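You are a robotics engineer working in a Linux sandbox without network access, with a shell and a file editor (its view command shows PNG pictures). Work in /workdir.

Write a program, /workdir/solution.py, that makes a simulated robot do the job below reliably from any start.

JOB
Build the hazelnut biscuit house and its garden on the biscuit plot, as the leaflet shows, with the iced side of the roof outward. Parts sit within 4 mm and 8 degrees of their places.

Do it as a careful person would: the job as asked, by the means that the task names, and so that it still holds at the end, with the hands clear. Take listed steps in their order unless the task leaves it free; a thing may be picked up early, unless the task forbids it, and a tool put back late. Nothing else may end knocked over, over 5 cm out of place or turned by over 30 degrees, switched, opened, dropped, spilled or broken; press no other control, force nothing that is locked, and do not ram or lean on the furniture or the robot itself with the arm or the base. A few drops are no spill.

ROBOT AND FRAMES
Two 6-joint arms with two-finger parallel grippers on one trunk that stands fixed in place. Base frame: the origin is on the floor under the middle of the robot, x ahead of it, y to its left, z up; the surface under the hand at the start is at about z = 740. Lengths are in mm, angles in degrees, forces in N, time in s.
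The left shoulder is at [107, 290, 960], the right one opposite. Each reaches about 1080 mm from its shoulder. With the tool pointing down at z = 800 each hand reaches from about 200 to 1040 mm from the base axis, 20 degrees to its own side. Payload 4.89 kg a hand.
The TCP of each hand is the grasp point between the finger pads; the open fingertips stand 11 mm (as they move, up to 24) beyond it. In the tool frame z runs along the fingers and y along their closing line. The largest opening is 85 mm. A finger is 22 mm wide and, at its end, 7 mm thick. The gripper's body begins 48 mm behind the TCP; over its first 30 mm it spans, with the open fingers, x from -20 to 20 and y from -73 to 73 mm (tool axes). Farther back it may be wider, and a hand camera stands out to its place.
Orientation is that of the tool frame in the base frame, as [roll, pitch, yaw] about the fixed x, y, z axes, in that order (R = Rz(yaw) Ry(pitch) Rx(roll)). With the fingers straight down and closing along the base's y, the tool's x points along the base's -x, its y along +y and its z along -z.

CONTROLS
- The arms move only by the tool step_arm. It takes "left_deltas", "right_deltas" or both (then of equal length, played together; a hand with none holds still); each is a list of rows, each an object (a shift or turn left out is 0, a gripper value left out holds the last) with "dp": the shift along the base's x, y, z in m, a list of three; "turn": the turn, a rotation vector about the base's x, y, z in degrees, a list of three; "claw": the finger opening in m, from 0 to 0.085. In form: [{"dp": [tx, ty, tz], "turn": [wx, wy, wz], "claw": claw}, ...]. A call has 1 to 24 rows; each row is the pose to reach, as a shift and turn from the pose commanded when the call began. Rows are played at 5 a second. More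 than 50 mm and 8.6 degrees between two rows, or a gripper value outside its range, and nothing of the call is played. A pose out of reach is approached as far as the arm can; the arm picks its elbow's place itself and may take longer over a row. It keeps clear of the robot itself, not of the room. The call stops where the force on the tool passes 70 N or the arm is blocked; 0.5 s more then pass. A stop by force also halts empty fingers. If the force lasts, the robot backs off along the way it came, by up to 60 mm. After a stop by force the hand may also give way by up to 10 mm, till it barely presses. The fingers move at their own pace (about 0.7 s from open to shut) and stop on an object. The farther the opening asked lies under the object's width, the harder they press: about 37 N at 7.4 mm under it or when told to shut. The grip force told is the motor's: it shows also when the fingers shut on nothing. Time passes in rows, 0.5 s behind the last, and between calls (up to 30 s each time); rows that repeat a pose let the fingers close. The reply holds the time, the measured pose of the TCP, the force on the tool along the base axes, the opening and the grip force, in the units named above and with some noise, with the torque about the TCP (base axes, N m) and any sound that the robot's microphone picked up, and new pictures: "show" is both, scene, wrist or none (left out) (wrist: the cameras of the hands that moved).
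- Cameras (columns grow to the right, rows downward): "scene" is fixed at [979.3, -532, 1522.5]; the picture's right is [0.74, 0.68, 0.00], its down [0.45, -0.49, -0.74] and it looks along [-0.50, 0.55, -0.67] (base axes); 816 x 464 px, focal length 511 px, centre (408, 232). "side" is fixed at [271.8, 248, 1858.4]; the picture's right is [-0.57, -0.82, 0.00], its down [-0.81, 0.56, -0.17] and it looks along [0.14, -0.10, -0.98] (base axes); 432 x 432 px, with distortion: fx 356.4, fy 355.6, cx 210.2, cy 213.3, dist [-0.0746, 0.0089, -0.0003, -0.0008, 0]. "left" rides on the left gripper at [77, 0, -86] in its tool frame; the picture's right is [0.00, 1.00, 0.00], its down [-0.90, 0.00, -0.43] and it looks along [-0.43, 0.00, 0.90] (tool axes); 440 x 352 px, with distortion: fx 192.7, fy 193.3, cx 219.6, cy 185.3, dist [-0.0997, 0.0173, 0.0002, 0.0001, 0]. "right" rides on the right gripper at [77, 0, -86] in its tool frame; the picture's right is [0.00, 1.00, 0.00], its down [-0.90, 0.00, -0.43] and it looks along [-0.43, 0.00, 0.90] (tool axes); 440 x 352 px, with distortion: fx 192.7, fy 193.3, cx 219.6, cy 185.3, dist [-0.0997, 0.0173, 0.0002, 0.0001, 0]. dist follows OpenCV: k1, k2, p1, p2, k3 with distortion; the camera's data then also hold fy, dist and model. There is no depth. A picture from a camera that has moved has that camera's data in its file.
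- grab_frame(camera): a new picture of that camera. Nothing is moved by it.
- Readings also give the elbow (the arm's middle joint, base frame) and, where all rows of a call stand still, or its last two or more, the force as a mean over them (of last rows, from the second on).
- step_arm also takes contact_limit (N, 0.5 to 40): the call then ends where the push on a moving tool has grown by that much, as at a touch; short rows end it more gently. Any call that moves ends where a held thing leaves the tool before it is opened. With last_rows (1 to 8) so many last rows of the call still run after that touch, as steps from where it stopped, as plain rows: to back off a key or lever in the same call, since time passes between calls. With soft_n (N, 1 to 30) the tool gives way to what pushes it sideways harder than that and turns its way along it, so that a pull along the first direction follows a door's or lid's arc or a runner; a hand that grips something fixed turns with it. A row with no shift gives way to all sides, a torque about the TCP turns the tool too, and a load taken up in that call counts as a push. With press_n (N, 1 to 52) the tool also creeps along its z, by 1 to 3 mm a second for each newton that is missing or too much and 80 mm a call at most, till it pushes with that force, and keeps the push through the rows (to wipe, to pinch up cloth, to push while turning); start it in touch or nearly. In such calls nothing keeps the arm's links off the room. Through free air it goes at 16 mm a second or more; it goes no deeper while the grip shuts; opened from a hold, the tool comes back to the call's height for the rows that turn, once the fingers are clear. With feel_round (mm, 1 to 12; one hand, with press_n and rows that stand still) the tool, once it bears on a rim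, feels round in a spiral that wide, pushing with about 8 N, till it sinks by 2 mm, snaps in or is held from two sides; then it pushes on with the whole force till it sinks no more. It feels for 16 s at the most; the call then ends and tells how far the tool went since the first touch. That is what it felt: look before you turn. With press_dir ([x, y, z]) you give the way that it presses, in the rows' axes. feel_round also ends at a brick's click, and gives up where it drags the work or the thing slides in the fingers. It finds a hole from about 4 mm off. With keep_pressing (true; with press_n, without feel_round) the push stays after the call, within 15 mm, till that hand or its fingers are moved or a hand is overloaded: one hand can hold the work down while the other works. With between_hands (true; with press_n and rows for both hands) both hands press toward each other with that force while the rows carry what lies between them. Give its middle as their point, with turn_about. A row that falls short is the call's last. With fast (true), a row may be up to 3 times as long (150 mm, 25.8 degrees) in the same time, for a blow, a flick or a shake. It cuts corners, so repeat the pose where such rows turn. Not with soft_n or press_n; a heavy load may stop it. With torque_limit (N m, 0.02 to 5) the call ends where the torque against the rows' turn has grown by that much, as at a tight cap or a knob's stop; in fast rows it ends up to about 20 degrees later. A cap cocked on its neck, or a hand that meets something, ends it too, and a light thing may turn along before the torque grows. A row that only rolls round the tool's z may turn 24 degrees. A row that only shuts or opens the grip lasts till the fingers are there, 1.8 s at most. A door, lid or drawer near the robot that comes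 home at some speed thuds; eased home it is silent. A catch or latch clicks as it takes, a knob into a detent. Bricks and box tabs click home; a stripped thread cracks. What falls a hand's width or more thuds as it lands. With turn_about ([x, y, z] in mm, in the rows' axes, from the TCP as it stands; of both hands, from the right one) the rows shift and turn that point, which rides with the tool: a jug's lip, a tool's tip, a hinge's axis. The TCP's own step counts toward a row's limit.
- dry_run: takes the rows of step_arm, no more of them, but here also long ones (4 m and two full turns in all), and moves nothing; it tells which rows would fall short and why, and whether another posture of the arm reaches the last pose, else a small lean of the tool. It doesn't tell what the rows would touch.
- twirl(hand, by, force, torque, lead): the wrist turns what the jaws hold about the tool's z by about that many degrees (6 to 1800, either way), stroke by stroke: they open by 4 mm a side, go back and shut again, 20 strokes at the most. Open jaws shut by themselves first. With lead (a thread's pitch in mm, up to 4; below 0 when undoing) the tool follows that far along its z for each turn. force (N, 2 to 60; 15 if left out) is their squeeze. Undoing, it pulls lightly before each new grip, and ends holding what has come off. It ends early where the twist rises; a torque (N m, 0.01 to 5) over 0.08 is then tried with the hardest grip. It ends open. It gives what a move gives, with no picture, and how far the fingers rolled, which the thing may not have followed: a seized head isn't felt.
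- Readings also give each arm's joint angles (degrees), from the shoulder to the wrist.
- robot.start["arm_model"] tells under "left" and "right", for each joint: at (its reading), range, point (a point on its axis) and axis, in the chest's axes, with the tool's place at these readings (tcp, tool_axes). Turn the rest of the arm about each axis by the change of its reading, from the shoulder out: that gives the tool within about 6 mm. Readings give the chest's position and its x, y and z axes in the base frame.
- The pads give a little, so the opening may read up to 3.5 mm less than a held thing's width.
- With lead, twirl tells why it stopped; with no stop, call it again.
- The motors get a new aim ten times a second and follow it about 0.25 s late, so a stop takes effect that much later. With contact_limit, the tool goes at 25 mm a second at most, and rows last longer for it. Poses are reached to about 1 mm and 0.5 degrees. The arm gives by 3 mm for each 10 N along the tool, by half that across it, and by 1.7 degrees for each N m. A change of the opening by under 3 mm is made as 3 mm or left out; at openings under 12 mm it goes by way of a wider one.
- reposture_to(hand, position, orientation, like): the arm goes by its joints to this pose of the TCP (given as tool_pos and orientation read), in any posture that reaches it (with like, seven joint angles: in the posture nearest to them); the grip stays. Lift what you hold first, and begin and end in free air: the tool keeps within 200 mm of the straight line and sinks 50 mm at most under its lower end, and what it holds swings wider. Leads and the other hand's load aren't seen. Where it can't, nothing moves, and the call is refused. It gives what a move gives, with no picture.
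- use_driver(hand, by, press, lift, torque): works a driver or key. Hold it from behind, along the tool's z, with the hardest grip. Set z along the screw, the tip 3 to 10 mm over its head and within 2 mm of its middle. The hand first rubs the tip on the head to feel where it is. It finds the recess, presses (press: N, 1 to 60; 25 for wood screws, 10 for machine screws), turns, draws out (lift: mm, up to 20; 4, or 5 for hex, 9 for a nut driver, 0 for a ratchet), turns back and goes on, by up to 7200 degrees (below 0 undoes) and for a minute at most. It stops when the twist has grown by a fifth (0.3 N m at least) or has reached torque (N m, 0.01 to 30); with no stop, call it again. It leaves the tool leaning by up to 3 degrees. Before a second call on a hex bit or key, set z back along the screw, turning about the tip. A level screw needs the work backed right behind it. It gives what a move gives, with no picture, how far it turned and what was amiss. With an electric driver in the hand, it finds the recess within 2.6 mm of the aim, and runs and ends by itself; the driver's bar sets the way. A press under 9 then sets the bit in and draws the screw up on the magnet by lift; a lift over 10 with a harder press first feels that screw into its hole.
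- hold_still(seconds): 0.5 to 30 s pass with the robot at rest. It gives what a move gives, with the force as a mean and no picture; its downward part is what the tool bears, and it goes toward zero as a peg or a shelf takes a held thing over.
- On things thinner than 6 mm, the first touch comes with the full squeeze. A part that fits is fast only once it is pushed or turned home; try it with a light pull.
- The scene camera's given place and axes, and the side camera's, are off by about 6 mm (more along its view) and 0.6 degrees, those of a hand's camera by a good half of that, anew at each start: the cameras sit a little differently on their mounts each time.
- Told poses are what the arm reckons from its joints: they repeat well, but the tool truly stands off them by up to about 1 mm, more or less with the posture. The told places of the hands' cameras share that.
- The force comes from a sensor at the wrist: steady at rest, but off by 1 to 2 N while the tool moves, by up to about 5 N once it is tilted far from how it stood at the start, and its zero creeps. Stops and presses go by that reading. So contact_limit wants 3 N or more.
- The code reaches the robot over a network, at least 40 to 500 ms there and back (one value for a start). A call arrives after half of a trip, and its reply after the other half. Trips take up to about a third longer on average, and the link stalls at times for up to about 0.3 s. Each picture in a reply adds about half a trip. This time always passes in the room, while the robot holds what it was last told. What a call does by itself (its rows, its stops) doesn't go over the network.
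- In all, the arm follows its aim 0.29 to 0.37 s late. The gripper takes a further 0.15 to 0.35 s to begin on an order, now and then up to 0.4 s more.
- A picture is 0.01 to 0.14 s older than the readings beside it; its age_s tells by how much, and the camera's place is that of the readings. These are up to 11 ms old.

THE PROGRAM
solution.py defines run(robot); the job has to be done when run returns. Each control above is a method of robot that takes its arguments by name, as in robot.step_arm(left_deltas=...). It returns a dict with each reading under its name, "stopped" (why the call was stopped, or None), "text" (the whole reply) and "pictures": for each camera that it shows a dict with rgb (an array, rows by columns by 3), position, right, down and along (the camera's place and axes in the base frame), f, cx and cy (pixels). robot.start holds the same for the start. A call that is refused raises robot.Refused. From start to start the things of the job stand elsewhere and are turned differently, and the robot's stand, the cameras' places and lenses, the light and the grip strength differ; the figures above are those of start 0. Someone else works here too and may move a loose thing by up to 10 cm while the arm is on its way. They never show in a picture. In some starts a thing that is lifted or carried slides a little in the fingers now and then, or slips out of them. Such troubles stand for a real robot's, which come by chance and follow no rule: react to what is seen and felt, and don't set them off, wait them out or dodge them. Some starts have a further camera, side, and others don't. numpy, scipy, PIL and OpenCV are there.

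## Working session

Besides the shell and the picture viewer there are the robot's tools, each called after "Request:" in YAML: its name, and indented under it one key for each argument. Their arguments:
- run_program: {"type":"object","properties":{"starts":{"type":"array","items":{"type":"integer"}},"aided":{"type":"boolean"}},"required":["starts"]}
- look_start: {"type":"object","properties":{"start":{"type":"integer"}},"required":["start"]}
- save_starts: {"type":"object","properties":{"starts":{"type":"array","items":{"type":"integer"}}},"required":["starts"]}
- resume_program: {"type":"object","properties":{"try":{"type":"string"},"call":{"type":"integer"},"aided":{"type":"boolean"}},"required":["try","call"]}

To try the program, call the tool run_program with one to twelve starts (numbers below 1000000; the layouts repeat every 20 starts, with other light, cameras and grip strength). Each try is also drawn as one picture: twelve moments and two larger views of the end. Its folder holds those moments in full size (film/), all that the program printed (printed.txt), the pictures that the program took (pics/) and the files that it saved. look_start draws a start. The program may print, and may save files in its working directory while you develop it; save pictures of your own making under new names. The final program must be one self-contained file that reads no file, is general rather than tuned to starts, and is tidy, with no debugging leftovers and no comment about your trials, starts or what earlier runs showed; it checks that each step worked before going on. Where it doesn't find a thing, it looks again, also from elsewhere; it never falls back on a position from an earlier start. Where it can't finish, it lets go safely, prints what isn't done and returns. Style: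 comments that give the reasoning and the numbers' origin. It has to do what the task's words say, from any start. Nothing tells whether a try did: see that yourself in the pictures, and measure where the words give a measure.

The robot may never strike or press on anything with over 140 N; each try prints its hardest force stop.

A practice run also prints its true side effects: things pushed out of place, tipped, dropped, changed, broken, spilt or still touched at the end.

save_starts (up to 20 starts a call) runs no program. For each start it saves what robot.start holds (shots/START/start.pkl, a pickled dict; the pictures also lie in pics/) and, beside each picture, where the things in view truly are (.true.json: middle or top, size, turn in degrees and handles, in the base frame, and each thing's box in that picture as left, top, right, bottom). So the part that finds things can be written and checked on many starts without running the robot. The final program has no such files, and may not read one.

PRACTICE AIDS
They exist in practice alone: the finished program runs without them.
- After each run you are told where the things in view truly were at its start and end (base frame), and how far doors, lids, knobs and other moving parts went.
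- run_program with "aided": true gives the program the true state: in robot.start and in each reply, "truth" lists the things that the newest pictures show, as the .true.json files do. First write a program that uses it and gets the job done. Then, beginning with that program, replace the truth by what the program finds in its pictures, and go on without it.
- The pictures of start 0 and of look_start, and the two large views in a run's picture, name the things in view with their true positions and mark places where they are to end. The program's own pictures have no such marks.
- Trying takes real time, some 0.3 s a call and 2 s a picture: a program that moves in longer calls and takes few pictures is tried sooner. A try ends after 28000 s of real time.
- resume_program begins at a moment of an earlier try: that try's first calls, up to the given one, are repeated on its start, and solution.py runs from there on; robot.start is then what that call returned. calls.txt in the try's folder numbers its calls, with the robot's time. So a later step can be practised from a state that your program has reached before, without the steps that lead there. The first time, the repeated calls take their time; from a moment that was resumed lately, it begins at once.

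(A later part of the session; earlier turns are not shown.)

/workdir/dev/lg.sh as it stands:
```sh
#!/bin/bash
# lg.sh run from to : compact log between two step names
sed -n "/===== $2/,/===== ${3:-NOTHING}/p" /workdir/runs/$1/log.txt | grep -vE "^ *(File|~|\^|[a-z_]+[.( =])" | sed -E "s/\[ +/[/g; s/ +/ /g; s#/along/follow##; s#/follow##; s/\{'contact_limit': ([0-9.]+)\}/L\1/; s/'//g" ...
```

Request:
run_program:
  starts: [0,1,2,3,4,5,6,7,9,11,12,13]
  aided: true

```text
start 0: the program ran to its end; ended at 275 s after 145 calls; force stops 0; side effects: none; picture: runs/018_start0/film.png
truly, at the start (base frame, mm): biscuit plot middle [512.0, -41.0, 750.0], turned 179.0 degrees; biscuit wall middle [382.0, -300.0, 785.0], turned -86.0 degrees; window gable middle [637.0, -284.0, 808.0], turned -86.0 degrees; roof panel middle [535.0, -291.0, 796.0], turned 70.0 degrees; fir tree foot middle [578.0, 338.0, 775.0], turned -91.0 degrees; fir tree crown middle [629.0, 336.0, 786.0], turned -91.0 degrees; gate post middle [426.0, 371.0, 776.0], turned -91.0 degrees; biscuit wall middle [433.0, -297.0, 785.0], turned -86.0 degrees; doorway gable middle [586.0, -287.0, 808.0], turned -86.0 degrees; roof panel middle [484.0, -294.0, 796.0], turned 70.0 degrees; fir tree foot middle [576.0, 238.0, 775.0], turned -91.0 degrees; fir tree crown middle [627.0, 237.0, 786.0], turned -91.0 degrees; gate post middle [375.0, 373.0, 776.0], turned -91.0 degrees; biscuit fence middle [527.0, 339.0, 768.0], turned -91.0 degrees; biscuit fence middle [525.0, 239.0, 768.0], turned -91.0 degrees; biscuit fence middle [476.0, 340.0, 768.0], turned -91.0 degrees
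truly, at the end (base frame, mm): biscuit plot middle [512.0, -41.0, 750.0], turned 179.0 degrees; biscuit wall middle [559.0, -57.0, 788.0], turned -91.0 degrees; window gable middle [509.0, -102.0, 820.0], turned -1.0 degrees; roof panel middle [549.0, -56.0, 847.0], turned 179.0 degrees; fir tree foot middle [578.0, 338.0, 775.0], turned -91.0 degrees; fir tree crown middle [629.0, 336.0, 786.0], turned -91.0 degrees; gate post middle [426.0, 371.0, 776.0], turned -91.0 degrees; biscuit wall middle [463.0, -55.0, 788.0], turned -91.0 degrees; doorway gable middle [511.0, -10.0, 820.0], turned -1.0 degrees; roof panel middle [484.0, -294.0, 796.0], turned 44.0 degrees; fir tree foot middle [576.0, 238.0, 775.0], turned -91.0 degrees; fir tree crown middle [627.0, 237.0, 786.0], turned -91.0 degrees; gate post middle [375.0, 373.0, 776.0], turned -91.0 degrees; biscuit fence middle [527.0, 339.0, 768.0], turned -91.0 degrees; biscuit fence middle [525.0, 239.0, 768.0], turned -91.0 degrees; biscuit fence middle [476.0, 340.0, 768.0], turned -91.0 degrees
EXC at right roof panel ion.py", line 1507, in run
    try: _run(Proxy(robot))
         ~~~~^^^^^^^^^^^^^^
  File "solution.py", line 1457, in run
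    builder.build(step)
    ~~~~~~~~~~~~~^^^^^^
  File "solution.py", line 1493, in wrapped
    r=old(self,*a,**k)
  File "solution.py", line 1441, in build
    hand, body, grasp, pick, place = self.choose(step)
                                     ~~~~~~~~~~~^^^^^^
  File "solution.py", line 1354, in choose
    raise Trouble("no hold fits")
<run_path>.Trouble: no hold fits

start 1: the program ran to its end; ended at 279 s after 142 calls; force stops 0; side effects: none; picture: runs/018_start1/film.png
truly, at the start (base frame, mm): biscuit plot middle [471.0, 86.0, 750.0], turned -96.0 degrees; biscuit wall middle [328.0, -214.0, 785.0], turned -96.0 degrees; window gable middle [582.0, -240.0, 808.0], turned -96.0 degrees; roof panel middle [480.0, -230.0, 796.0], turned 61.0 degrees; fir tree foot middle [525.0, 435.0, 775.0], turned -90.0 degrees; fir tree crown middle [576.0, 435.0, 786.0], turned -90.0 degrees; gate post middle [372.0, 465.0, 776.0], turned -90.0 degrees; biscuit wall middle [379.0, -219.0, 785.0], turned -96.0 degrees; doorway gable middle [531.0, -235.0, 808.0], turned -96.0 degrees; roof panel middle [430.0, -225.0, 796.0], turned 61.0 degrees; fir tree foot middle [525.0, 335.0, 775.0], turned -90.0 degrees; fir tree crown middle [576.0, 335.0, 786.0], turned -90.0 degrees; gate post middle [321.0, 465.0, 776.0], turned -90.0 degrees; biscuit fence middle [474.0, 435.0, 768.0], turned -90.0 degrees; biscuit fence middle [474.0, 335.0, 768.0], turned -90.0 degrees; biscuit fence middle [423.0, 435.0, 768.0], turned -90.0 degrees
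truly, at the end (base frame, mm): biscuit plot middle [471.0, 86.0, 750.0], turned -96.0 degrees; biscuit wall middle [491.0, 130.0, 788.0], turned 174.0 degrees; window gable middle [532.0, 78.0, 820.0], turned -96.0 degrees; roof panel middle [491.0, 121.0, 847.0], turned -96.0 degrees; fir tree foot middle [525.0, 435.0, 775.0], turned -90.0 degrees; fir tree crown middle [576.0, 435.0, 786.0], turned -90.0 degrees; gate post middle [372.0, 465.0, 776.0], turned -90.0 degrees; biscuit wall middle [481.0, 35.0, 788.0], turned 174.0 degrees; doorway gable middle [440.0, 87.0, 820.0], turned -96.0 degrees; roof panel middle [430.0, -225.0, 796.0], turned 49.0 degrees; fir tree foot middle [525.0, 335.0, 775.0], turned -90.0 degrees; fir tree crown middle [576.0, 335.0, 786.0], turned -90.0 degrees; gate post middle [321.0, 465.0, 776.0], turned -90.0 degrees; biscuit fence middle [474.0, 435.0, 768.0], turned -90.0 degrees; biscuit fence middle [474.0, 335.0, 768.0], turned -90.0 degrees; biscuit fence middle [423.0, 435.0, 768.0], turned -90.0 degrees
EXC at right roof panel ion.py", line 1507, in run
    try: _run(Proxy(robot))
         ~~~~^^^^^^^^^^^^^^
  File "solution.py", line 1457, in run
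    builder.build(step)
    ~~~~~~~~~~~~~^^^^^^
  File "solution.py", line 1493, in wrapped
    r=old(self,*a,**k)
  File "solution.py", line 1441, in build
    hand, body, grasp, pick, place = self.choose(step)
                                     ~~~~~~~~~~~^^^^^^
  File "solution.py", line 1354, in choose
    raise Trouble("no hold fits")
<run_path>.Trouble: no hold fits

start 2: the program ran to its end; ended at 381 s after 180 calls; force stops 0; side effects: house roof0 is still touched; picture: runs/018_start2/film.png
truly, at the start (base frame, mm): biscuit plot middle [635.0, -74.0, 750.0], turned 90.0 degrees; biscuit wall middle [469.0, -351.0, 785.0], turned -89.0 degrees; window gable middle [724.0, -347.0, 808.0], turned -89.0 degrees; roof panel middle [622.0, -349.0, 796.0], turned 68.0 degrees; fir tree foot middle [675.0, 285.0, 775.0], turned -90.0 degrees; fir tree crown middle [726.0, 285.0, 786.0], turned -90.0 degrees; gate post middle [522.0, 315.0, 776.0], turned -90.0 degrees; biscuit wall middle [520.0, -350.0, 785.0], turned -89.0 degrees; doorway gable middle [673.0, -348.0, 808.0], turned -89.0 degrees; roof panel middle [571.0, -349.0, 796.0], turned 68.0 degrees; fir tree foot middle [675.0, 185.0, 775.0], turned -90.0 degrees; fir tree crown middle [726.0, 185.0, 786.0], turned -90.0 degrees; gate post middle [471.0, 315.0, 776.0], turned -90.0 degrees; biscuit fence middle [624.0, 285.0, 768.0], turned -90.0 degrees; biscuit fence middle [624.0, 185.0, 768.0], turned -90.0 degrees; biscuit fence middle [573.0, 285.0, 768.0], turned -90.0 degrees
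truly, at the end (base frame, mm): biscuit plot middle [635.0, -74.0, 750.0], turned 90.0 degrees; biscuit wall middle [620.0, -122.0, 788.0], turned -1.0 degrees; window gable middle [574.0, -72.0, 820.0], turned -91.0 degrees; roof panel middle [621.0, -129.0, 866.0], turned 89.0 degrees; fir tree foot middle [675.0, 285.0, 775.0], turned -90.0 degrees; fir tree crown middle [726.0, 285.0, 786.0], turned -90.0 degrees; gate post middle [522.0, 315.0, 776.0], turned -90.0 degrees; biscuit wall middle [621.0, -26.0, 788.0], turned -1.0 degrees; doorway gable middle [667.0, -74.0, 820.0], turned -90.0 degrees; roof panel middle [571.0, -349.0, 796.0], turned -12.0 degrees; fir tree foot middle [675.0, 185.0, 775.0], turned -90.0 degrees; fir tree crown middle [726.0, 185.0, 786.0], turned -90.0 degrees; gate post middle [471.0, 315.0, 776.0], turned -90.0 degrees; biscuit fence middle [624.0, 285.0, 768.0], turned -90.0 degrees; biscuit fence middle [624.0, 185.0, 768.0], turned -90.0 degrees; biscuit fence middle [573.0, 285.0, 768.0], turned -90.0 degrees
EXC at left roof panel ~~~~~~~~~^^^^^^
  File "solution.py", line 1493, in wrapped
    r=old(self,*a,**k)
  File "solution.py", line 1446, in build
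    self.insert(hand, step, target)
    ~~~~~~~~~~~^^^^^^^^^^^^^^^^^^^^
  File "solution.py", line 1421, in insert
    self.watch(hand)
    ~~~~~~~~~~^^^^^^
  File "solution.py", line 1301, in watch
    watcher.along(way, 250)
    ~~~~~~~~~~~~~^^^^^^^^^^
  File "solution.py", line 806, in along
    raise Trouble("the arm fell short")
<run_path>.Trouble: the arm fell short

start 3: the program ran to its end; ended at 372 s after 162 calls; force stops 0; side effects: none; picture: runs/018_start3/film.png
truly, at the start (base frame, mm): biscuit plot middle [515.0, -68.0, 750.0], turned -97.0 degrees; biscuit wall middle [370.0, -409.0, 785.0], turned -82.0 degrees; window gable middle [623.0, -375.0, 808.0], turned -82.0 degrees; roof panel middle [521.0, -389.0, 796.0], turned 74.0 degrees; fir tree foot middle [575.0, 285.0, 775.0], turned -90.0 degrees; fir tree crown middle [626.0, 285.0, 786.0], turned -90.0 degrees; gate post middle [422.0, 315.0, 776.0], turned -90.0 degrees; biscuit wall middle [420.0, -402.0, 785.0], turned -82.0 degrees; doorway gable middle [572.0, -382.0, 808.0], turned -82.0 degrees; roof panel middle [471.0, -395.0, 796.0], turned 74.0 degrees; fir tree foot middle [575.0, 185.0, 775.0], turned -90.0 degrees; fir tree crown middle [626.0, 185.0, 786.0], turned -90.0 degrees; gate post middle [371.0, 315.0, 776.0], turned -90.0 degrees; biscuit fence middle [524.0, 285.0, 768.0], turned -90.0 degrees; biscuit fence middle [524.0, 185.0, 768.0], turned -90.0 degrees; biscuit fence middle [473.0, 285.0, 768.0], turned -90.0 degrees
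truly, at the end (base frame, mm): biscuit plot middle [515.0, -68.0, 750.0], turned -97.0 degrees; biscuit wall middle [536.0, -21.0, 788.0], turned -7.0 degrees; window gable middle [575.0, -75.0, 820.0], turned -97.0 degrees; roof panel middle [534.0, -31.0, 847.0], turned -97.0 degrees; fir tree foot middle [575.0, 285.0, 775.0], turned -90.0 degrees; fir tree crown middle [626.0, 285.0, 786.0], turned -90.0 degrees; gate post middle [422.0, 315.0, 776.0], turned -90.0 degrees; biscuit wall middle [524.0, -117.0, 788.0], turned -7.0 degrees; doorway gable middle [484.0, -64.0, 820.0], turned -97.0 degrees; roof panel middle [471.0, -395.0, 796.0], turned 38.0 degrees; fir tree foot middle [575.0, 185.0, 775.0], turned -90.0 degrees; fir tree crown middle [626.0, 185.0, 786.0], turned -90.0 degrees; gate post middle [371.0, 315.0, 776.0], turned -90.0 degrees; biscuit fence middle [524.0, 285.0, 768.0], turned -90.0 degrees; biscuit fence middle [524.0, 185.0, 768.0], turned -90.0 degrees; biscuit fence middle [473.0, 285.0, 768.0], turned -90.0 degrees
EXC at right roof panel ion.py", line 1507, in run
    try: _run(Proxy(robot))
         ~~~~^^^^^^^^^^^^^^
  File "solution.py", line 1457, in run
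    builder.build(step)
    ~~~~~~~~~~~~~^^^^^^
  File "solution.py", line 1493, in wrapped
    r=old(self,*a,**k)
  File "solution.py", line 1441, in build
    hand, body, grasp, pick, place = self.choose(step)
                                     ~~~~~~~~~~~^^^^^^
  File "solution.py", line 1354, in choose
    raise Trouble("no hold fits")
<run_path>.Trouble: no hold fits

start 4: the program ran to its end; ended at 327 s after 143 calls; force stops 0; side effects: none; picture: runs/018_start4/film.png
truly, at the start (base frame, mm): biscuit plot middle [536.0, -92.0, 750.0], turned -175.0 degrees; biscuit wall middle [380.0, -381.0, 785.0], turned -81.0 degrees; window gable middle [632.0, -342.0, 808.0], turned -81.0 degrees; roof panel middle [532.0, -358.0, 796.0], turned 76.0 degrees; fir tree foot middle [580.0, 286.0, 775.0], turned -92.0 degrees; fir tree crown middle [631.0, 284.0, 786.0], turned -92.0 degrees; gate post middle [429.0, 321.0, 776.0], turned -92.0 degrees; biscuit wall middle [431.0, -373.0, 785.0], turned -81.0 degrees; doorway gable middle [582.0, -350.0, 808.0], turned -81.0 degrees; roof panel middle [481.0, -365.0, 796.0], turned 76.0 degrees; fir tree foot middle [577.0, 186.0, 775.0], turned -92.0 degrees; fir tree crown middle [628.0, 184.0, 786.0], turned -92.0 degrees; gate post middle [378.0, 323.0, 776.0], turned -92.0 degrees; biscuit fence middle [529.0, 288.0, 768.0], turned -92.0 degrees; biscuit fence middle [526.0, 188.0, 768.0], turned -92.0 degrees; biscuit fence middle [478.0, 289.0, 768.0], turned -92.0 degrees
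truly, at the end (base frame, mm): biscuit plot middle [536.0, -92.0, 750.0], turned -175.0 degrees; biscuit wall middle [583.0, -103.0, 788.0], turned -85.0 degrees; window gable middle [539.0, -152.0, 820.0], turned 4.0 degrees; roof panel middle [574.0, -103.0, 847.0], turned -175.0 degrees; fir tree foot middle [580.0, 286.0, 775.0], turned -92.0 degrees; fir tree crown middle [631.0, 284.0, 786.0], turned -92.0 degrees; gate post middle [429.0, 321.0, 776.0], turned -92.0 degrees; biscuit wall middle [487.0, -110.0, 788.0], turned -85.0 degrees; doorway gable middle [532.0, -61.0, 820.0], turned 5.0 degrees; roof panel middle [481.0, -365.0, 796.0], turned 53.0 degrees; fir tree foot middle [577.0, 186.0, 775.0], turned -92.0 degrees; fir tree crown middle [628.0, 184.0, 786.0], turned -92.0 degrees; gate post middle [378.0, 323.0, 776.0], turned -92.0 degrees; biscuit fence middle [529.0, 288.0, 768.0], turned -92.0 degrees; biscuit fence middle [526.0, 188.0, 768.0], turned -92.0 degrees; biscuit fence middle [478.0, 289.0, 768.0], turned -92.0 degrees
EXC at right roof panel ion.py", line 1507, in run
    try: _run(Proxy(robot))
         ~~~~^^^^^^^^^^^^^^
  File "solution.py", line 1457, in run
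    builder.build(step)
    ~~~~~~~~~~~~~^^^^^^
  File "solution.py", line 1493, in wrapped
    r=old(self,*a,**k)
  File "solution.py", line 1441, in build
    hand, body, grasp, pick, place = self.choose(step)
                                     ~~~~~~~~~~~^^^^^^
  File "solution.py", line 1354, in choose
    raise Trouble("no hold fits")
<run_path>.Trouble: no hold fits

start 5: the program ran to its end; ended at 310 s after 157 calls; force stops 0; side effects: none; picture: runs/018_start5/film.png
truly, at the start (base frame, mm): biscuit plot middle [687.0, -68.0, 750.0], turned -96.0 degrees; biscuit wall middle [520.0, -381.0, 785.0], turned -86.0 degrees; window gable middle [774.0, -365.0, 808.0], turned -86.0 degrees; roof panel middle [672.0, -371.0, 796.0], turned 71.0 degrees; fir tree foot middle [725.0, 285.0, 775.0], turned -90.0 degrees; fir tree crown middle [776.0, 285.0, 786.0], turned -90.0 degrees; gate post middle [572.0, 315.0, 776.0], turned -90.0 degrees; biscuit wall middle [571.0, -378.0, 785.0], turned -86.0 degrees; doorway gable middle [723.0, -368.0, 808.0], turned -86.0 degrees; roof panel middle [622.0, -374.0, 796.0], turned 71.0 degrees; fir tree foot middle [725.0, 185.0, 775.0], turned -90.0 degrees; fir tree crown middle [776.0, 185.0, 786.0], turned -90.0 degrees; gate post middle [521.0, 315.0, 776.0], turned -90.0 degrees; biscuit fence middle [674.0, 285.0, 768.0], turned -90.0 degrees; biscuit fence middle [674.0, 185.0, 768.0], turned -90.0 degrees; biscuit fence middle [623.0, 285.0, 768.0], turned -90.0 degrees
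truly, at the end (base frame, mm): biscuit plot middle [687.0, -68.0, 750.0], turned -96.0 degrees; biscuit wall middle [706.0, -23.0, 788.0], turned -6.0 degrees; window gable middle [747.0, -76.0, 820.0], turned -96.0 degrees; roof panel middle [706.0, -33.0, 847.0], turned -96.0 degrees; fir tree foot middle [725.0, 285.0, 775.0], turned -90.0 degrees; fir tree crown middle [776.0, 285.0, 786.0], turned -90.0 degrees; gate post middle [572.0, 315.0, 776.0], turned -90.0 degrees; biscuit wall middle [697.0, -118.0, 788.0], turned -6.0 degrees; doorway gable middle [655.0, -66.0, 820.0], turned -96.0 degrees; roof panel middle [622.0, -374.0, 796.0], turned 17.0 degrees; fir tree foot middle [725.0, 185.0, 775.0], turned -90.0 degrees; fir tree crown middle [776.0, 185.0, 786.0], turned -90.0 degrees; gate post middle [521.0, 315.0, 776.0], turned -90.0 degrees; biscuit fence middle [674.0, 285.0, 768.0], turned -90.0 degrees; biscuit fence middle [674.0, 185.0, 768.0], turned -90.0 degrees; biscuit fence middle [623.0, 285.0, 768.0], turned -90.0 degrees
EXC at right roof panel ion.py", line 1507, in run
    try: _run(Proxy(robot))
         ~~~~^^^^^^^^^^^^^^
  File "solution.py", line 1457, in run
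    builder.build(step)
    ~~~~~~~~~~~~~^^^^^^
  File "solution.py", line 1493, in wrapped
    r=old(self,*a,**k)
  File "solution.py", line 1441, in build
    hand, body, grasp, pick, place = self.choose(step)
                                     ~~~~~~~~~~~^^^^^^
  File "solution.py", line 1354, in choose
    raise Trouble("no hold fits")
<run_path>.Trouble: no hold fits

start 6: the program ran to its end; ended at 343 s after 148 calls; force stops 0; side effects: none; picture: runs/018_start6/film.png
truly, at the start (base frame, mm): biscuit plot middle [497.0, 46.0, 750.0], turned -11.0 degrees; biscuit wall middle [371.0, -248.0, 785.0], turned -86.0 degrees; window gable middle [625.0, -231.0, 808.0], turned -86.0 degrees; roof panel middle [524.0, -238.0, 796.0], turned 71.0 degrees; fir tree foot middle [583.0, 387.0, 775.0], turned -94.0 degrees; fir tree crown middle [634.0, 383.0, 786.0], turned -94.0 degrees; gate post middle [432.0, 428.0, 776.0], turned -94.0 degrees; biscuit wall middle [422.0, -245.0, 785.0], turned -86.0 degrees; doorway gable middle [574.0, -234.0, 808.0], turned -86.0 degrees; roof panel middle [473.0, -241.0, 796.0], turned 71.0 degrees; fir tree foot middle [575.0, 287.0, 775.0], turned -94.0 degrees; fir tree crown middle [626.0, 283.0, 786.0], turned -94.0 degrees; gate post middle [382.0, 432.0, 776.0], turned -94.0 degrees; biscuit fence middle [532.0, 391.0, 768.0], turned -94.0 degrees; biscuit fence middle [525.0, 291.0, 768.0], turned -94.0 degrees; biscuit fence middle [481.0, 394.0, 768.0], turned -94.0 degrees
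truly, at the end (base frame, mm): biscuit plot middle [497.0, 46.0, 750.0], turned -11.0 degrees; biscuit wall middle [454.0, 69.0, 788.0], turned -101.0 degrees; window gable middle [510.0, 105.0, 820.0], turned -11.0 degrees; roof panel middle [524.0, -238.0, 796.0], turned 23.0 degrees; fir tree foot middle [583.0, 387.0, 775.0], turned -94.0 degrees; fir tree crown middle [634.0, 383.0, 786.0], turned -94.0 degrees; gate post middle [432.0, 428.0, 776.0], turned -94.0 degrees; biscuit wall middle [548.0, 51.0, 788.0], turned -101.0 degrees; doorway gable middle [493.0, 15.0, 820.0], turned -11.0 degrees; roof panel middle [464.0, 67.0, 847.0], turned -11.0 degrees; fir tree foot middle [575.0, 287.0, 775.0], turned -94.0 degrees; fir tree crown middle [626.0, 283.0, 786.0], turned -94.0 degrees; gate post middle [382.0, 432.0, 776.0], turned -94.0 degrees; biscuit fence middle [532.0, 391.0, 768.0], turned -94.0 degrees; biscuit fence middle [525.0, 291.0, 768.0], turned -94.0 degrees; biscuit fence middle [481.0, 394.0, 768.0], turned -94.0 degrees
EXC at right roof panel ion.py", line 1507, in run
    try: _run(Proxy(robot))
         ~~~~^^^^^^^^^^^^^^
  File "solution.py", line 1457, in run
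    builder.build(step)
    ~~~~~~~~~~~~~^^^^^^
  File "solution.py", line 1493, in wrapped
    r=old(self,*a,**k)
  File "solution.py", line 1441, in build
    hand, body, grasp, pick, place = self.choose(step)
                                     ~~~~~~~~~~~^^^^^^
  File "solution.py", line 1354, in choose
    raise Trouble("no hold fits")
<run_path>.Trouble: no hold fits

start 7: the program ran to its end; ended at 156 s after 92 calls; force stops 0; side effects: house wall0 is still touched; picture: runs/018_start7/film.png
truly, at the start (base frame, mm): biscuit plot middle [518.0, -85.0, 750.0], turned -15.0 degrees; biscuit wall middle [380.0, -462.0, 785.0], turned -72.0 degrees; window gable middle [622.0, -383.0, 808.0], turned -72.0 degrees; roof panel middle [525.0, -415.0, 796.0], turned 85.0 degrees; fir tree foot middle [575.0, 285.0, 775.0], turned -90.0 degrees; fir tree crown middle [626.0, 285.0, 786.0], turned -90.0 degrees; gate post middle [422.0, 315.0, 776.0], turned -90.0 degrees; biscuit wall middle [428.0, -446.0, 785.0], turned -72.0 degrees; doorway gable middle [574.0, -399.0, 808.0], turned -72.0 degrees; roof panel middle [477.0, -430.0, 796.0], turned 85.0 degrees; fir tree foot middle [575.0, 185.0, 775.0], turned -90.0 degrees; fir tree crown middle [626.0, 185.0, 786.0], turned -90.0 degrees; gate post middle [371.0, 315.0, 776.0], turned -90.0 degrees; biscuit fence middle [524.0, 285.0, 768.0], turned -90.0 degrees; biscuit fence middle [524.0, 185.0, 768.0], turned -90.0 degrees; biscuit fence middle [473.0, 285.0, 768.0], turned -90.0 degrees
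truly, at the end (base frame, mm): biscuit plot middle [518.0, -85.0, 750.0], turned -15.0 degrees; biscuit wall middle [465.0, -94.0, 838.0], turned -104.0 degrees; window gable middle [644.0, -376.0, 808.0], turned -81.0 degrees; roof panel middle [537.0, -393.0, 796.0], turned 52.0 degrees; fir tree foot middle [575.0, 285.0, 775.0], turned -90.0 degrees; fir tree crown middle [626.0, 285.0, 786.0], turned -90.0 degrees; gate post middle [422.0, 315.0, 776.0], turned -90.0 degrees; biscuit wall middle [439.0, -410.0, 785.0], turned -81.0 degrees; doorway gable middle [587.0, -385.0, 808.0], turned -81.0 degrees; roof panel middle [491.0, -401.0, 796.0], turned 9.0 degrees; fir tree foot middle [575.0, 185.0, 775.0], turned -90.0 degrees; fir tree crown middle [626.0, 185.0, 786.0], turned -90.0 degrees; gate post middle [371.0, 315.0, 776.0], turned -90.0 degrees; biscuit fence middle [524.0, 285.0, 768.0], turned -90.0 degrees; biscuit fence middle [524.0, 185.0, 768.0], turned -90.0 degrees; biscuit fence middle [473.0, 285.0, 768.0], turned -90.0 degrees
EXC at left wall lution.py", line 1507, in run
    try: _run(Proxy(robot))
         ~~~~^^^^^^^^^^^^^^
  File "solution.py", line 1457, in run
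    builder.build(step)
    ~~~~~~~~~~~~~^^^^^^
  File "solution.py", line 1493, in wrapped
    r=old(self,*a,**k)
  File "solution.py", line 1446, in build
    self.insert(hand, step, target)
    ~~~~~~~~~~~^^^^^^^^^^^^^^^^^^^^
  File "solution.py", line 1432, in insert
    raise Trouble(f"the {step.name} does not go in")
<run_path>.Trouble: the left wall does not go in

start 9: the program ran to its end; ended at 280 s after 149 calls; force stops 0; side effects: none; picture: runs/018_start9/film.png
truly, at the start (base frame, mm): biscuit plot middle [498.0, -70.0, 750.0], turned -90.0 degrees; biscuit wall middle [369.0, -391.0, 785.0], turned -89.0 degrees; window gable middle [624.0, -385.0, 808.0], turned -89.0 degrees; roof panel middle [522.0, -387.0, 796.0], turned 68.0 degrees; fir tree foot middle [574.0, 285.0, 775.0], turned -90.0 degrees; fir tree crown middle [625.0, 285.0, 786.0], turned -90.0 degrees; gate post middle [421.0, 315.0, 776.0], turned -90.0 degrees; biscuit wall middle [420.0, -389.0, 785.0], turned -89.0 degrees; doorway gable middle [573.0, -386.0, 808.0], turned -89.0 degrees; roof panel middle [471.0, -388.0, 796.0], turned 68.0 degrees; fir tree foot middle [574.0, 185.0, 775.0], turned -90.0 degrees; fir tree crown middle [625.0, 185.0, 786.0], turned -90.0 degrees; gate post middle [370.0, 315.0, 776.0], turned -90.0 degrees; biscuit fence middle [523.0, 285.0, 768.0], turned -90.0 degrees; biscuit fence middle [523.0, 185.0, 768.0], turned -90.0 degrees; biscuit fence middle [472.0, 285.0, 768.0], turned -90.0 degrees
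truly, at the end (base frame, mm): biscuit plot middle [498.0, -70.0, 750.0], turned -90.0 degrees; biscuit wall middle [513.0, -22.0, 788.0], turned 0.0 degrees; window gable middle [559.0, -71.0, 820.0], turned -90.0 degrees; roof panel middle [514.0, -33.0, 847.0], turned -90.0 degrees; fir tree foot middle [574.0, 285.0, 775.0], turned -90.0 degrees; fir tree crown middle [625.0, 285.0, 786.0], turned -90.0 degrees; gate post middle [421.0, 315.0, 776.0], turned -90.0 degrees; biscuit wall middle [513.0, -118.0, 788.0], turned 0.0 degrees; doorway gable middle [467.0, -71.0, 820.0], turned -90.0 degrees; roof panel middle [471.0, -388.0, 796.0], turned 40.0 degrees; fir tree foot middle [574.0, 185.0, 775.0], turned -90.0 degrees; fir tree crown middle [625.0, 185.0, 786.0], turned -90.0 degrees; gate post middle [370.0, 315.0, 776.0], turned -90.0 degrees; biscuit fence middle [523.0, 285.0, 768.0], turned -90.0 degrees; biscuit fence middle [523.0, 185.0, 768.0], turned -90.0 degrees; biscuit fence middle [472.0, 285.0, 768.0], turned -90.0 degrees
EXC at right roof panel ion.py", line 1507, in run
    try: _run(Proxy(robot))
         ~~~~^^^^^^^^^^^^^^
  File "solution.py", line 1457, in run
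    builder.build(step)
    ~~~~~~~~~~~~~^^^^^^
  File "solution.py", line 1493, in wrapped
    r=old(self,*a,**k)
  File "solution.py", line 1441, in build
    hand, body, grasp, pick, place = self.choose(step)
                                     ~~~~~~~~~~~^^^^^^
  File "solution.py", line 1354, in choose
    raise Trouble("no hold fits")
<run_path>.Trouble: no hold fits

start 11: the program ran to its end; ended at 391 s after 179 calls; force stops 0; side effects: none; picture: runs/018_start11/film.png
truly, at the start (base frame, mm): biscuit plot middle [611.0, -32.0, 750.0], turned -92.0 degrees; biscuit wall middle [420.0, -333.0, 785.0], turned -86.0 degrees; window gable middle [674.0, -314.0, 808.0], turned -86.0 degrees; roof panel middle [572.0, -322.0, 796.0], turned 71.0 degrees; fir tree foot middle [625.0, 335.0, 775.0], turned -90.0 degrees; fir tree crown middle [676.0, 335.0, 786.0], turned -90.0 degrees; gate post middle [472.0, 365.0, 776.0], turned -90.0 degrees; biscuit wall middle [470.0, -330.0, 785.0], turned -86.0 degrees; doorway gable middle [623.0, -318.0, 808.0], turned -86.0 degrees; roof panel middle [521.0, -326.0, 796.0], turned 71.0 degrees; fir tree foot middle [625.0, 235.0, 775.0], turned -90.0 degrees; fir tree crown middle [676.0, 235.0, 786.0], turned -90.0 degrees; gate post middle [421.0, 365.0, 776.0], turned -90.0 degrees; biscuit fence middle [574.0, 335.0, 768.0], turned -90.0 degrees; biscuit fence middle [574.0, 235.0, 768.0], turned -90.0 degrees; biscuit fence middle [523.0, 335.0, 768.0], turned -90.0 degrees
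truly, at the end (base frame, mm): biscuit plot middle [611.0, -32.0, 750.0], turned -92.0 degrees; biscuit wall middle [629.0, 15.0, 788.0], turned -2.0 degrees; window gable middle [673.0, -35.0, 820.0], turned -92.0 degrees; roof panel middle [628.0, 5.0, 847.0], turned -92.0 degrees; fir tree foot middle [625.0, 335.0, 775.0], turned -90.0 degrees; fir tree crown middle [676.0, 335.0, 786.0], turned -90.0 degrees; gate post middle [472.0, 365.0, 776.0], turned -90.0 degrees; biscuit wall middle [625.0, -81.0, 788.0], turned -2.0 degrees; doorway gable middle [581.0, -32.0, 820.0], turned -92.0 degrees; roof panel middle [521.0, -326.0, 796.0], turned 54.0 degrees; fir tree foot middle [625.0, 235.0, 775.0], turned -90.0 degrees; fir tree crown middle [676.0, 235.0, 786.0], turned -90.0 degrees; gate post middle [421.0, 365.0, 776.0], turned -90.0 degrees; biscuit fence middle [574.0, 335.0, 768.0], turned -90.0 degrees; biscuit fence middle [574.0, 235.0, 768.0], turned -90.0 degrees; biscuit fence middle [523.0, 335.0, 768.0], turned -90.0 degrees
EXC at right roof panel ion.py", line 1507, in run
    try: _run(Proxy(robot))
         ~~~~^^^^^^^^^^^^^^
  File "solution.py", line 1457, in run
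    builder.build(step)
    ~~~~~~~~~~~~~^^^^^^
  File "solution.py", line 1493, in wrapped
    r=old(self,*a,**k)
  File "solution.py", line 1441, in build
    hand, body, grasp, pick, place = self.choose(step)
                                     ~~~~~~~~~~~^^^^^^
  File "solution.py", line 1354, in choose
    raise Trouble("no hold fits")
<run_path>.Trouble: no hold fits

start 12: the program ran to its end; ended at 291 s after 147 calls; force stops 0; side effects: none; picture: runs/018_start12/film.png
truly, at the start (base frame, mm): biscuit plot middle [667.0, -44.0, 750.0], turned 177.0 degrees; biscuit wall middle [518.0, -385.0, 785.0], turned -87.0 degrees; window gable middle [772.0, -370.0, 808.0], turned -87.0 degrees; roof panel middle [670.0, -376.0, 796.0], turned 70.0 degrees; fir tree foot middle [725.0, 285.0, 775.0], turned -90.0 degrees; fir tree crown middle [776.0, 285.0, 786.0], turned -90.0 degrees; gate post middle [572.0, 315.0, 776.0], turned -90.0 degrees; biscuit wall middle [569.0, -382.0, 785.0], turned -87.0 degrees; doorway gable middle [721.0, -373.0, 808.0], turned -87.0 degrees; roof panel middle [619.0, -379.0, 796.0], turned 70.0 degrees; fir tree foot middle [725.0, 185.0, 775.0], turned -90.0 degrees; fir tree crown middle [776.0, 185.0, 786.0], turned -90.0 degrees; gate post middle [521.0, 315.0, 776.0], turned -90.0 degrees; biscuit fence middle [674.0, 285.0, 768.0], turned -90.0 degrees; biscuit fence middle [674.0, 185.0, 768.0], turned -90.0 degrees; biscuit fence middle [623.0, 285.0, 768.0], turned -90.0 degrees
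truly, at the end (base frame, mm): biscuit plot middle [667.0, -44.0, 750.0], turned 177.0 degrees; biscuit wall middle [714.0, -62.0, 788.0], turned -93.0 degrees; window gable middle [663.0, -105.0, 820.0], turned -3.0 degrees; roof panel middle [703.0, -61.0, 847.0], turned 177.0 degrees; fir tree foot middle [725.0, 285.0, 775.0], turned -90.0 degrees; fir tree crown middle [776.0, 285.0, 786.0], turned -90.0 degrees; gate post middle [572.0, 315.0, 776.0], turned -90.0 degrees; biscuit wall middle [618.0, -57.0, 788.0], turned -93.0 degrees; doorway gable middle [667.0, -14.0, 820.0], turned -3.0 degrees; roof panel middle [619.0, -379.0, 796.0], turned 32.0 degrees; fir tree foot middle [725.0, 185.0, 775.0], turned -90.0 degrees; fir tree crown middle [776.0, 185.0, 786.0], turned -90.0 degrees; gate post middle [521.0, 315.0, 776.0], turned -90.0 degrees; biscuit fence middle [674.0, 285.0, 768.0], turned -90.0 degrees; biscuit fence middle [674.0, 185.0, 768.0], turned -90.0 degrees; biscuit fence middle [623.0, 285.0, 768.0], turned -90.0 degrees
EXC at right roof panel ion.py", line 1507, in run
    try: _run(Proxy(robot))
         ~~~~^^^^^^^^^^^^^^
  File "solution.py", line 1457, in run
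    builder.build(step)
    ~~~~~~~~~~~~~^^^^^^
  File "solution.py", line 1493, in wrapped
    r=old(self,*a,**k)
  File "solution.py", line 1441, in build
    hand, body, grasp, pick, place = self.choose(step)
                                     ~~~~~~~~~~~^^^^^^
  File "solution.py", line 1354, in choose
    raise Trouble("no hold fits")
<run_path>.Trouble: no hold fits

start 13: the program ran to its end; ended at 278 s after 141 calls; force stops 0; side effects: none; picture: runs/018_start13/film.png
truly, at the start (base frame, mm): biscuit plot middle [613.0, -87.0, 750.0], turned -89.0 degrees; biscuit wall middle [471.0, -348.0, 785.0], turned -90.0 degrees; window gable middle [726.0, -348.0, 808.0], turned -90.0 degrees; roof panel middle [624.0, -348.0, 796.0], turned 67.0 degrees; fir tree foot middle [673.0, 283.0, 775.0], turned -88.0 degrees; fir tree crown middle [724.0, 285.0, 786.0], turned -88.0 degrees; gate post middle [519.0, 308.0, 776.0], turned -88.0 degrees; biscuit wall middle [522.0, -348.0, 785.0], turned -90.0 degrees; doorway gable middle [675.0, -348.0, 808.0], turned -90.0 degrees; roof panel middle [573.0, -348.0, 796.0], turned 67.0 degrees; fir tree foot middle [677.0, 183.0, 775.0], turned -88.0 degrees; fir tree crown middle [728.0, 185.0, 786.0], turned -88.0 degrees; gate post middle [468.0, 306.0, 776.0], turned -88.0 degrees; biscuit fence middle [622.0, 282.0, 768.0], turned -88.0 degrees; biscuit fence middle [626.0, 182.0, 768.0], turned -88.0 degrees; biscuit fence middle [571.0, 280.0, 768.0], turned -88.0 degrees
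truly, at the end (base frame, mm): biscuit plot middle [613.0, -87.0, 750.0], turned -89.0 degrees; biscuit wall middle [628.0, -40.0, 788.0], turned -179.0 degrees; window gable middle [675.0, -87.0, 820.0], turned -89.0 degrees; roof panel middle [627.0, -50.0, 847.0], turned -89.0 degrees; fir tree foot middle [673.0, 283.0, 775.0], turned -88.0 degrees; fir tree crown middle [724.0, 285.0, 786.0], turned -88.0 degrees; gate post middle [519.0, 308.0, 776.0], turned -88.0 degrees; biscuit wall middle [630.0, -136.0, 788.0], turned -179.0 degrees; doorway gable middle [582.0, -89.0, 820.0], turned -89.0 degrees; roof panel middle [573.0, -348.0, 796.0], turned 42.0 degrees; fir tree foot middle [677.0, 183.0, 775.0], turned -88.0 degrees; fir tree crown middle [728.0, 185.0, 786.0], turned -88.0 degrees; gate post middle [468.0, 306.0, 776.0], turned -88.0 degrees; biscuit fence middle [622.0, 282.0, 768.0], turned -88.0 degrees; biscuit fence middle [626.0, 182.0, 768.0], turned -88.0 degrees; biscuit fence middle [571.0, 280.0, 768.0], turned -88.0 degrees
EXC at right roof panel ion.py", line 1507, in run
    try: _run(Proxy(robot))
         ~~~~^^^^^^^^^^^^^^
  File "solution.py", line 1457, in run
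    builder.build(step)
    ~~~~~~~~~~~~~^^^^^^
  File "solution.py", line 1493, in wrapped
    r=old(self,*a,**k)
  File "solution.py", line 1441, in build
    hand, body, grasp, pick, place = self.choose(step)
                                     ~~~~~~~~~~~^^^^^^
  File "solution.py", line 1354, in choose
    raise Trouble("no hold fits")
<run_path>.Trouble: no hold fits
```

```bash
cd /workdir/dev; python3 sm.py '018*' | cut -c1-420 | grep -E "start|!|<<|W\(" 
```

```text
018_start0
66 left wall: f(.95/143) g6.8|2 g6.8|4 P(1.00/304) rins!-1 f(.95/184)
164 window gable: f(.87/112) g6.8|4 P(1.00/194) rins rins!0 f(.68/137)
274 right roof panel: <<no hold fits>>
018_start1
130 doorway gable: f(.67/125) g6.8|5 P(.99/250) rins rins!-0 f(.75/143)
203 door: f(.65/52) g6.8|2 g6.8|3 P(-1.8,-0.6,0.3,0,0,0.1 .99/188) lins!2 f(.70/48)
244 left roof panel: f(.89/133) g6.8|3 P(1.00/107) rins!2 f(1.3,-1.6,-0.7,-0.3,-0.1,0 .73/154)
278 right roof panel: <<no hold fits>>
018_start11
116 right wall: f(.82/136) g6.8|2 g6.8|2 g6.8|2 g6.8|3 P(1.00/265) rins!-0 P(.99/110) W(.97/115) rins P(.99/111) W(1.00/88) f(.82/185)
173 doorway gable: f(.43/123) g6.8|2 g6.8|1 g6.8|2 g6.8|19 P(1.00/256) rins rins!1 f(.64/143)
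280 door: f(1.00/33) g6.8|1 g6.8|1 g6.8|2 g6.8|18 P(1.00/101) lins!2 f(.92/46)
390 right roof panel: <<no hold fits>>
018_start12
208 door: f(.96/34) g7.1|0 g6.8|2 g6.8|4 P(.99/111) lins!1 f(.67/46)
290 right roof panel: <<no hold fits>>
018_start13
67 left wall: f(.88/144) g6.8|4 P(1.00/304) rins!1 f(.81/188)
278 right roof panel: <<no hold fits>>
018_start2
73 left wall: f(.85/139) g6.9|1 g6.9|2 g6.9|2 g6.9|2 g6.9|17 P(1.00/234) rins!0 P(.97/142) W(.95/107) rins P(.98/140) W(.96/88) f(.78/185)
136 right wall: f(.86/133) g6.9|2 g6.9|2 g6.9|2 g6.9|2 g6.9|17 P(1.00/205) rins!-0 P(1.00/166) W(.98/93) rins P(1.00/166) W(.99/70) f(.88/176)
345 left roof panel: f(.89/108) g6.9|16 P(-0.1,-1.7,-0.2,0,0,0.1 1.00/110) rins!1 <<the arm fell short>>
018_start3
128 right wall: f(.88/135) g6.8|6 P(1.00/265) rins!0 P(1.00/116) W(.95/94) rins P(1.00/117) W(1.00/71) f(.87/182)
176 doorway gable: f(.44/121) g7.1|0 g6.8|3 P(.98/253) rins rins!1 f(.63/138)
264 door: f(.96/34) g6.8|2 g6.8|4 P(2.1,0.6,0.4,0,0,-0.4 .93/158) lins!1 P(.71/161) W(0.6,0,1.4,0,-2.7,0 .62/14) lins P(.69/157) W(2.1,0,-3.9,0,2.9,0 .62/12) f(.96/47)
371 right roof panel: <<no hold fits>>
018_start4
151 doorway gable: f(.70/124) g6.7|5 P(1.00/244) rins rins!1 f(.76/140)
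326 right roof panel: <<no hold fits>>
018_start5
214 door: f(.59/52) g7.2|0 g6.9|3 P(-1.7,-0.8,0.5,0,0,0.1 1.00/191) lins!1 P(.93/154) W(-3.6,0,-2.6,0,6.8,0 .69/15) lins!1 P(.95/145) W(-1.7,0,2.4,0,0.3,0 .58/12) lins P(.95/144) W(0.2,0,-0.6,0,-2.9,0 .53/12) f(.70/55)
310 right roof panel: <<no hold fits>>
018_start6
161 doorway gable: f(.72/130) g6.7|4 P(.99/254) rins rins!1 f(.81/145)
252 door: f(.87/35) g6.7|3 P(1.00/97) lins!1 f(.65/47)
297 left roof panel: f(.93/106) g6.7|2 g6.7|3 P(1.00/107) rins!-2 f(.68/172)
342 right roof panel: <<no hold fits>>
018_start7
64 left wall: f(.90/147) g6.7|2 g6.7|2 g6.7|2 g6.7|2 g6.7|16 P(1.00/284) rins!0 P(.98/167) W(2.7,0,3.3,0,-12,0 .25/140) rins!1 P(.98/140) W(3.9,0,-2.4,0,-12,0 .21/137) rins!1 P(.98/140) W(3.6,0,-2.4,0,-12,0 .22/138) rins!1 P(.98/141) W(3.9,0,-2.9,0,-12,0 .21/136) rins!1 P(.97/141) W(3.8,0,-1.8,0,-12,0 .21/136) rins!1 P(.98/141) W(3.8,0,-2.3,0,-12,0 .20/135) rins!1 P(.98/140) W(3.9,0,-2.5,0,-12,0 .22/135) rins!1 P(.98
018_start9
201 door: f(.98/32) g6.8|5 P(1.00/94) lins!0 f(.94/44)
279 right roof panel: <<no hold fits>>
```

```bash
cd /workdir/dev; ./lg.sh 018_start7 "left wall" | head -32; cat t8.py
```

```text
 64.8 ===== left wall
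 64.8 #35 r travel 20 dp [-198.59 -12.35 -45.1 ] -> [411.2 -413.1 870.3] [179.7 -0.1 -71.8] F [0.3 0. 0.9] w 20.9 0.0 
 72.8 #36 picture 16 right pick/close_views/views/view
 72.8 #37 r travel 5 dp [-85.22 -28.18 -0.8 ] -> [326. -440.9 869.1] [-179.8 0. -71.8] F [0.9 0.3 0.5] w 20.9 0.0 
 74.6 #38 picture 17 right pick/close_views/views/view
 74.6 fit [build, pick, fit_spare] wall 1 step [0.54 0.41 -0.79 0.12 0.1 -0.12] sup 0.90 seen 147
 74.6 #39 r travel 5 dp [54.05 -20.25 -15.39] -> [380.5 -461.5 854. ] [-179.8 0. -71.8] F [0.6 0.2 0.9] w 20.9 0.1 
 76.5 #40 r pick/feel 12 dp [-0.38 0.45 -45.29] L5 -> [380.2 -461.3 808.7] [-179.9 0.1 -72.3] F [0.2 0.1 0.8] w 20.9 0.1 
 79.6 #41 r grip/fingers 2 dp [0. 0. 0.] -> [380.2 -461.3 808.7] [-179.9 0.1 -72.3] F [0.2 0. 1. ] w 6.7 2.4 
 80.9 #42 r grip/fingers 2 dp [0. 0. 0.] -> [380.2 -461.3 808.7] [-179.8 0.1 -72.3] F [0.3 0. 0.9] w 20.9 0.0 
 82.4 #43 r grip/fingers 2 dp [0. 0. 0.] -> [380.2 -461.3 808.7] [-179.9 0.1 -72.3] F [0.3 0.1 0.7] w 6.7 2.0 
 83.9 #44 r grip/fingers 2 dp [0. 0. 0.] -> [380.2 -461.3 808.7] [-179.8 0.1 -72.3] F [0.4 0.1 0.8] w 20.9 0.1 
 85.4 #45 r grip/fingers 2 dp [0. 0. 0.] -> [380.2 -461.3 808.7] [-179.8 0.1 -72.3] F [0.3 -0.1 0.9] w 6.7 2.2 
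 86.9 #46 r grip/fingers 2 dp [0. 0. 0.] -> [380.2 -461.3 808.7] [-179.8 0.1 -72.3] F [0.2 0. 0.9] w 20.9 0.1 
 88.3 #47 r grip/fingers 2 dp [0. 0. 0.] -> [380.2 -461.3 808.7] [-179.8 0.1 -72.3] F [0.4 0. 1.1] w 6.7 2.5 
 89.8 #48 r grip/fingers 2 dp [0. 0. 0.] -> [380.2 -461.3 808.7] [-179.8 0.1 -72.3] F [0.4 0.1 0.9] w 20.9 0.0 
 91.3 #49 r grip/fingers 2 dp [0. 0. 0.] -> [380.2 -461.4 808.7] [-179.9 0.1 -72.3] F [0.1 0. 0.9] w 6.7 16.1 
 93.0 #50 r straight 3 dp [0. 0. 22.] -> [380.2 -461.1 830.5] [-180. 0.4 -72.3] F [0.7 0. -0.1] w 6.7 4.9 
 94.9 #51 r bring 23 dp [95.46 404.79 7. ] -> [475.1 -56.2 837.5] [-179.9 -0.1 -105.3] F [0.4 0.2 0.4] w 7.2 5.6 
 100.4 #52 picture 18 right build/insert/sight_plot/view
 100.4 fit [build, insert, sight_plot] plot 1 step [-0.1 -0.45 0.24 0.07 0.06 0.01] sup 1.00 seen 284
 100.4 #53 r insert/feel 14 dp [0.34 -0.53 -26.5 ] L3 -> [474.9 -56.3 835.8] [-180. -0.1 -105.3] F [0.3 0.1 0.1] w 6.7 5.5 stopped in row 3 (right hand): the force on the tool changed by as 
 101.8 #54 l watch 16 dp [79.09 -383.61 -220.07] -> [428.8 46.9 880.2] [-122.2 4.4 -132.6] F [-1.1 1.6 -0.2] w 85.3 0.0 
 106.3 #55 picture 19 left build/insert/watch/view
 106.3 fit [build, insert, watch] plot 1 step [0. 0. 0. 0. 0. 0.] [0.75 1.3 -0.27 -0.04 0.1 0. ] sup 0.98 seen 167
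 106.3 fit [build, insert, watch] wall 1 step [2.66 -0. 3.33 0.01 -12.13 -0.01] sup 0.25 seen 140
 106.3 #56 r straight 3 dp [0. 0. 12.] -> [475.5 -56.6 847.8] [-179.9 -0.1 -105.3] F [0.5 0.4 -0.2] w 6.7 5.3 
 107.8 #57 r insert/feel 13 dp [-0.04 -0.16 -22.5 ] L3 -> [475.4 -56.5 835.6] [-179.9 -0.2 -105.3] F [0.6 0.5 1.2] w 6.7 5.1 stopped in row 9 (right hand): the force on the tool changed by a
 110.3 #58 picture 20 left build/insert/watch/view
 110.3 fit [build, insert, watch] plot 1 step [0. 0. 0. 0. 0. 0.] [0.76 1.32 -0.3 -0.03 0.09 -0. ] sup 0.98 seen 140
 110.3 fit [build, insert, watch] wall 1 step [3.85 -0.01 -2.44 0.01 -12.08 -0.01] sup 0.21 seen 137
 110.3 #59 r straight 3 dp [0. 0. 12.] -> [475.2 -56.6 847.8] [-179.9 -0.1 -105.3] F [0.3 0.2 -0.6] w 6.7 5.4 
from dv import *
class R: pass
def put(h,pose,w):
    j=np.zeros(7); j[h.real]=h.solve(pose)
    h.readings.update({h.side+'_tool_pos':pose[:3,3],h.side+'_orientation':Rotation.from_matrix(pose[:3,:3]).as_euler('xyz',degrees=True),h.side+'_gripper_width':w,h.side+'_joint angles':j})
for s in [int(a) for a in sys.argv[1:]]:
    st=pickle.load(open(f'/workdir/shots/{s}/start.pkl','rb'))
    r=R(); r.start=st
    b=Builder(r); P,A,B=truthframes(truthof(s)); sc=b.scene; sc.plot=P; sc.racks=[A,B]
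    print('start',s,P[:2,3],np.degrees(np.arctan2(P[1,0],P[0,0])).round())
    for step in STEPS:
        t=time.time()
        try: hand,body,grasp,pick,place=b.choose(step)
        except Trouble as e: print('  ',step.name,'TROUBLE',e); sc.built[step]=step.place; continue
        t1=time.time()-t
        o=sc.obstacles([body]); c1=o.clearance(pick,grasp.width+GAPE); c2=o.clearance(place,grasp.width+7)
        sc.take(body); load=part(step.kind,inverse(grasp.pose))
        out=sc.plot[:3,:3]@step.way_out
        try:
            t=time.time(); put(hand,pick,grasp.width); hand.load=load; way=sc.obstacles().low_way(hand,moved(place,out*(step.entry+16)),sc.boards()); rows=paced(way,120)
        except Trouble as e: print('  ',step.name,'TROUBLE',e,hand.side,hand.solve(place)); sc.built[step]=step.place; continue
        js=[hand.solve(p) for p in rows]; bad=sum(j is None for j in js); js=np.array([j for j in js if j is not None])
        print('  %-18s'%step.name,hand.side[0],'merit',round(grasp.merit,1),'pick',hand.stance(pick).round(),'place',hand.stance(place).round(),'room %.1f %.1f'%(c1,c2),'top %.0f rows %d'%(way[:,2].max(),len(rows)),'j3 %.0f %.0f j6 %.0f'%(js[:,2].min(),js[:,2].max(),abs(js[:,5]).max()),'t %.1f'%t1,'WARN %d'%bad if bad or js[:,2].min()<30 or abs(js[:,5]).max()>165 else '')
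        sc.built[step]=step.place
```

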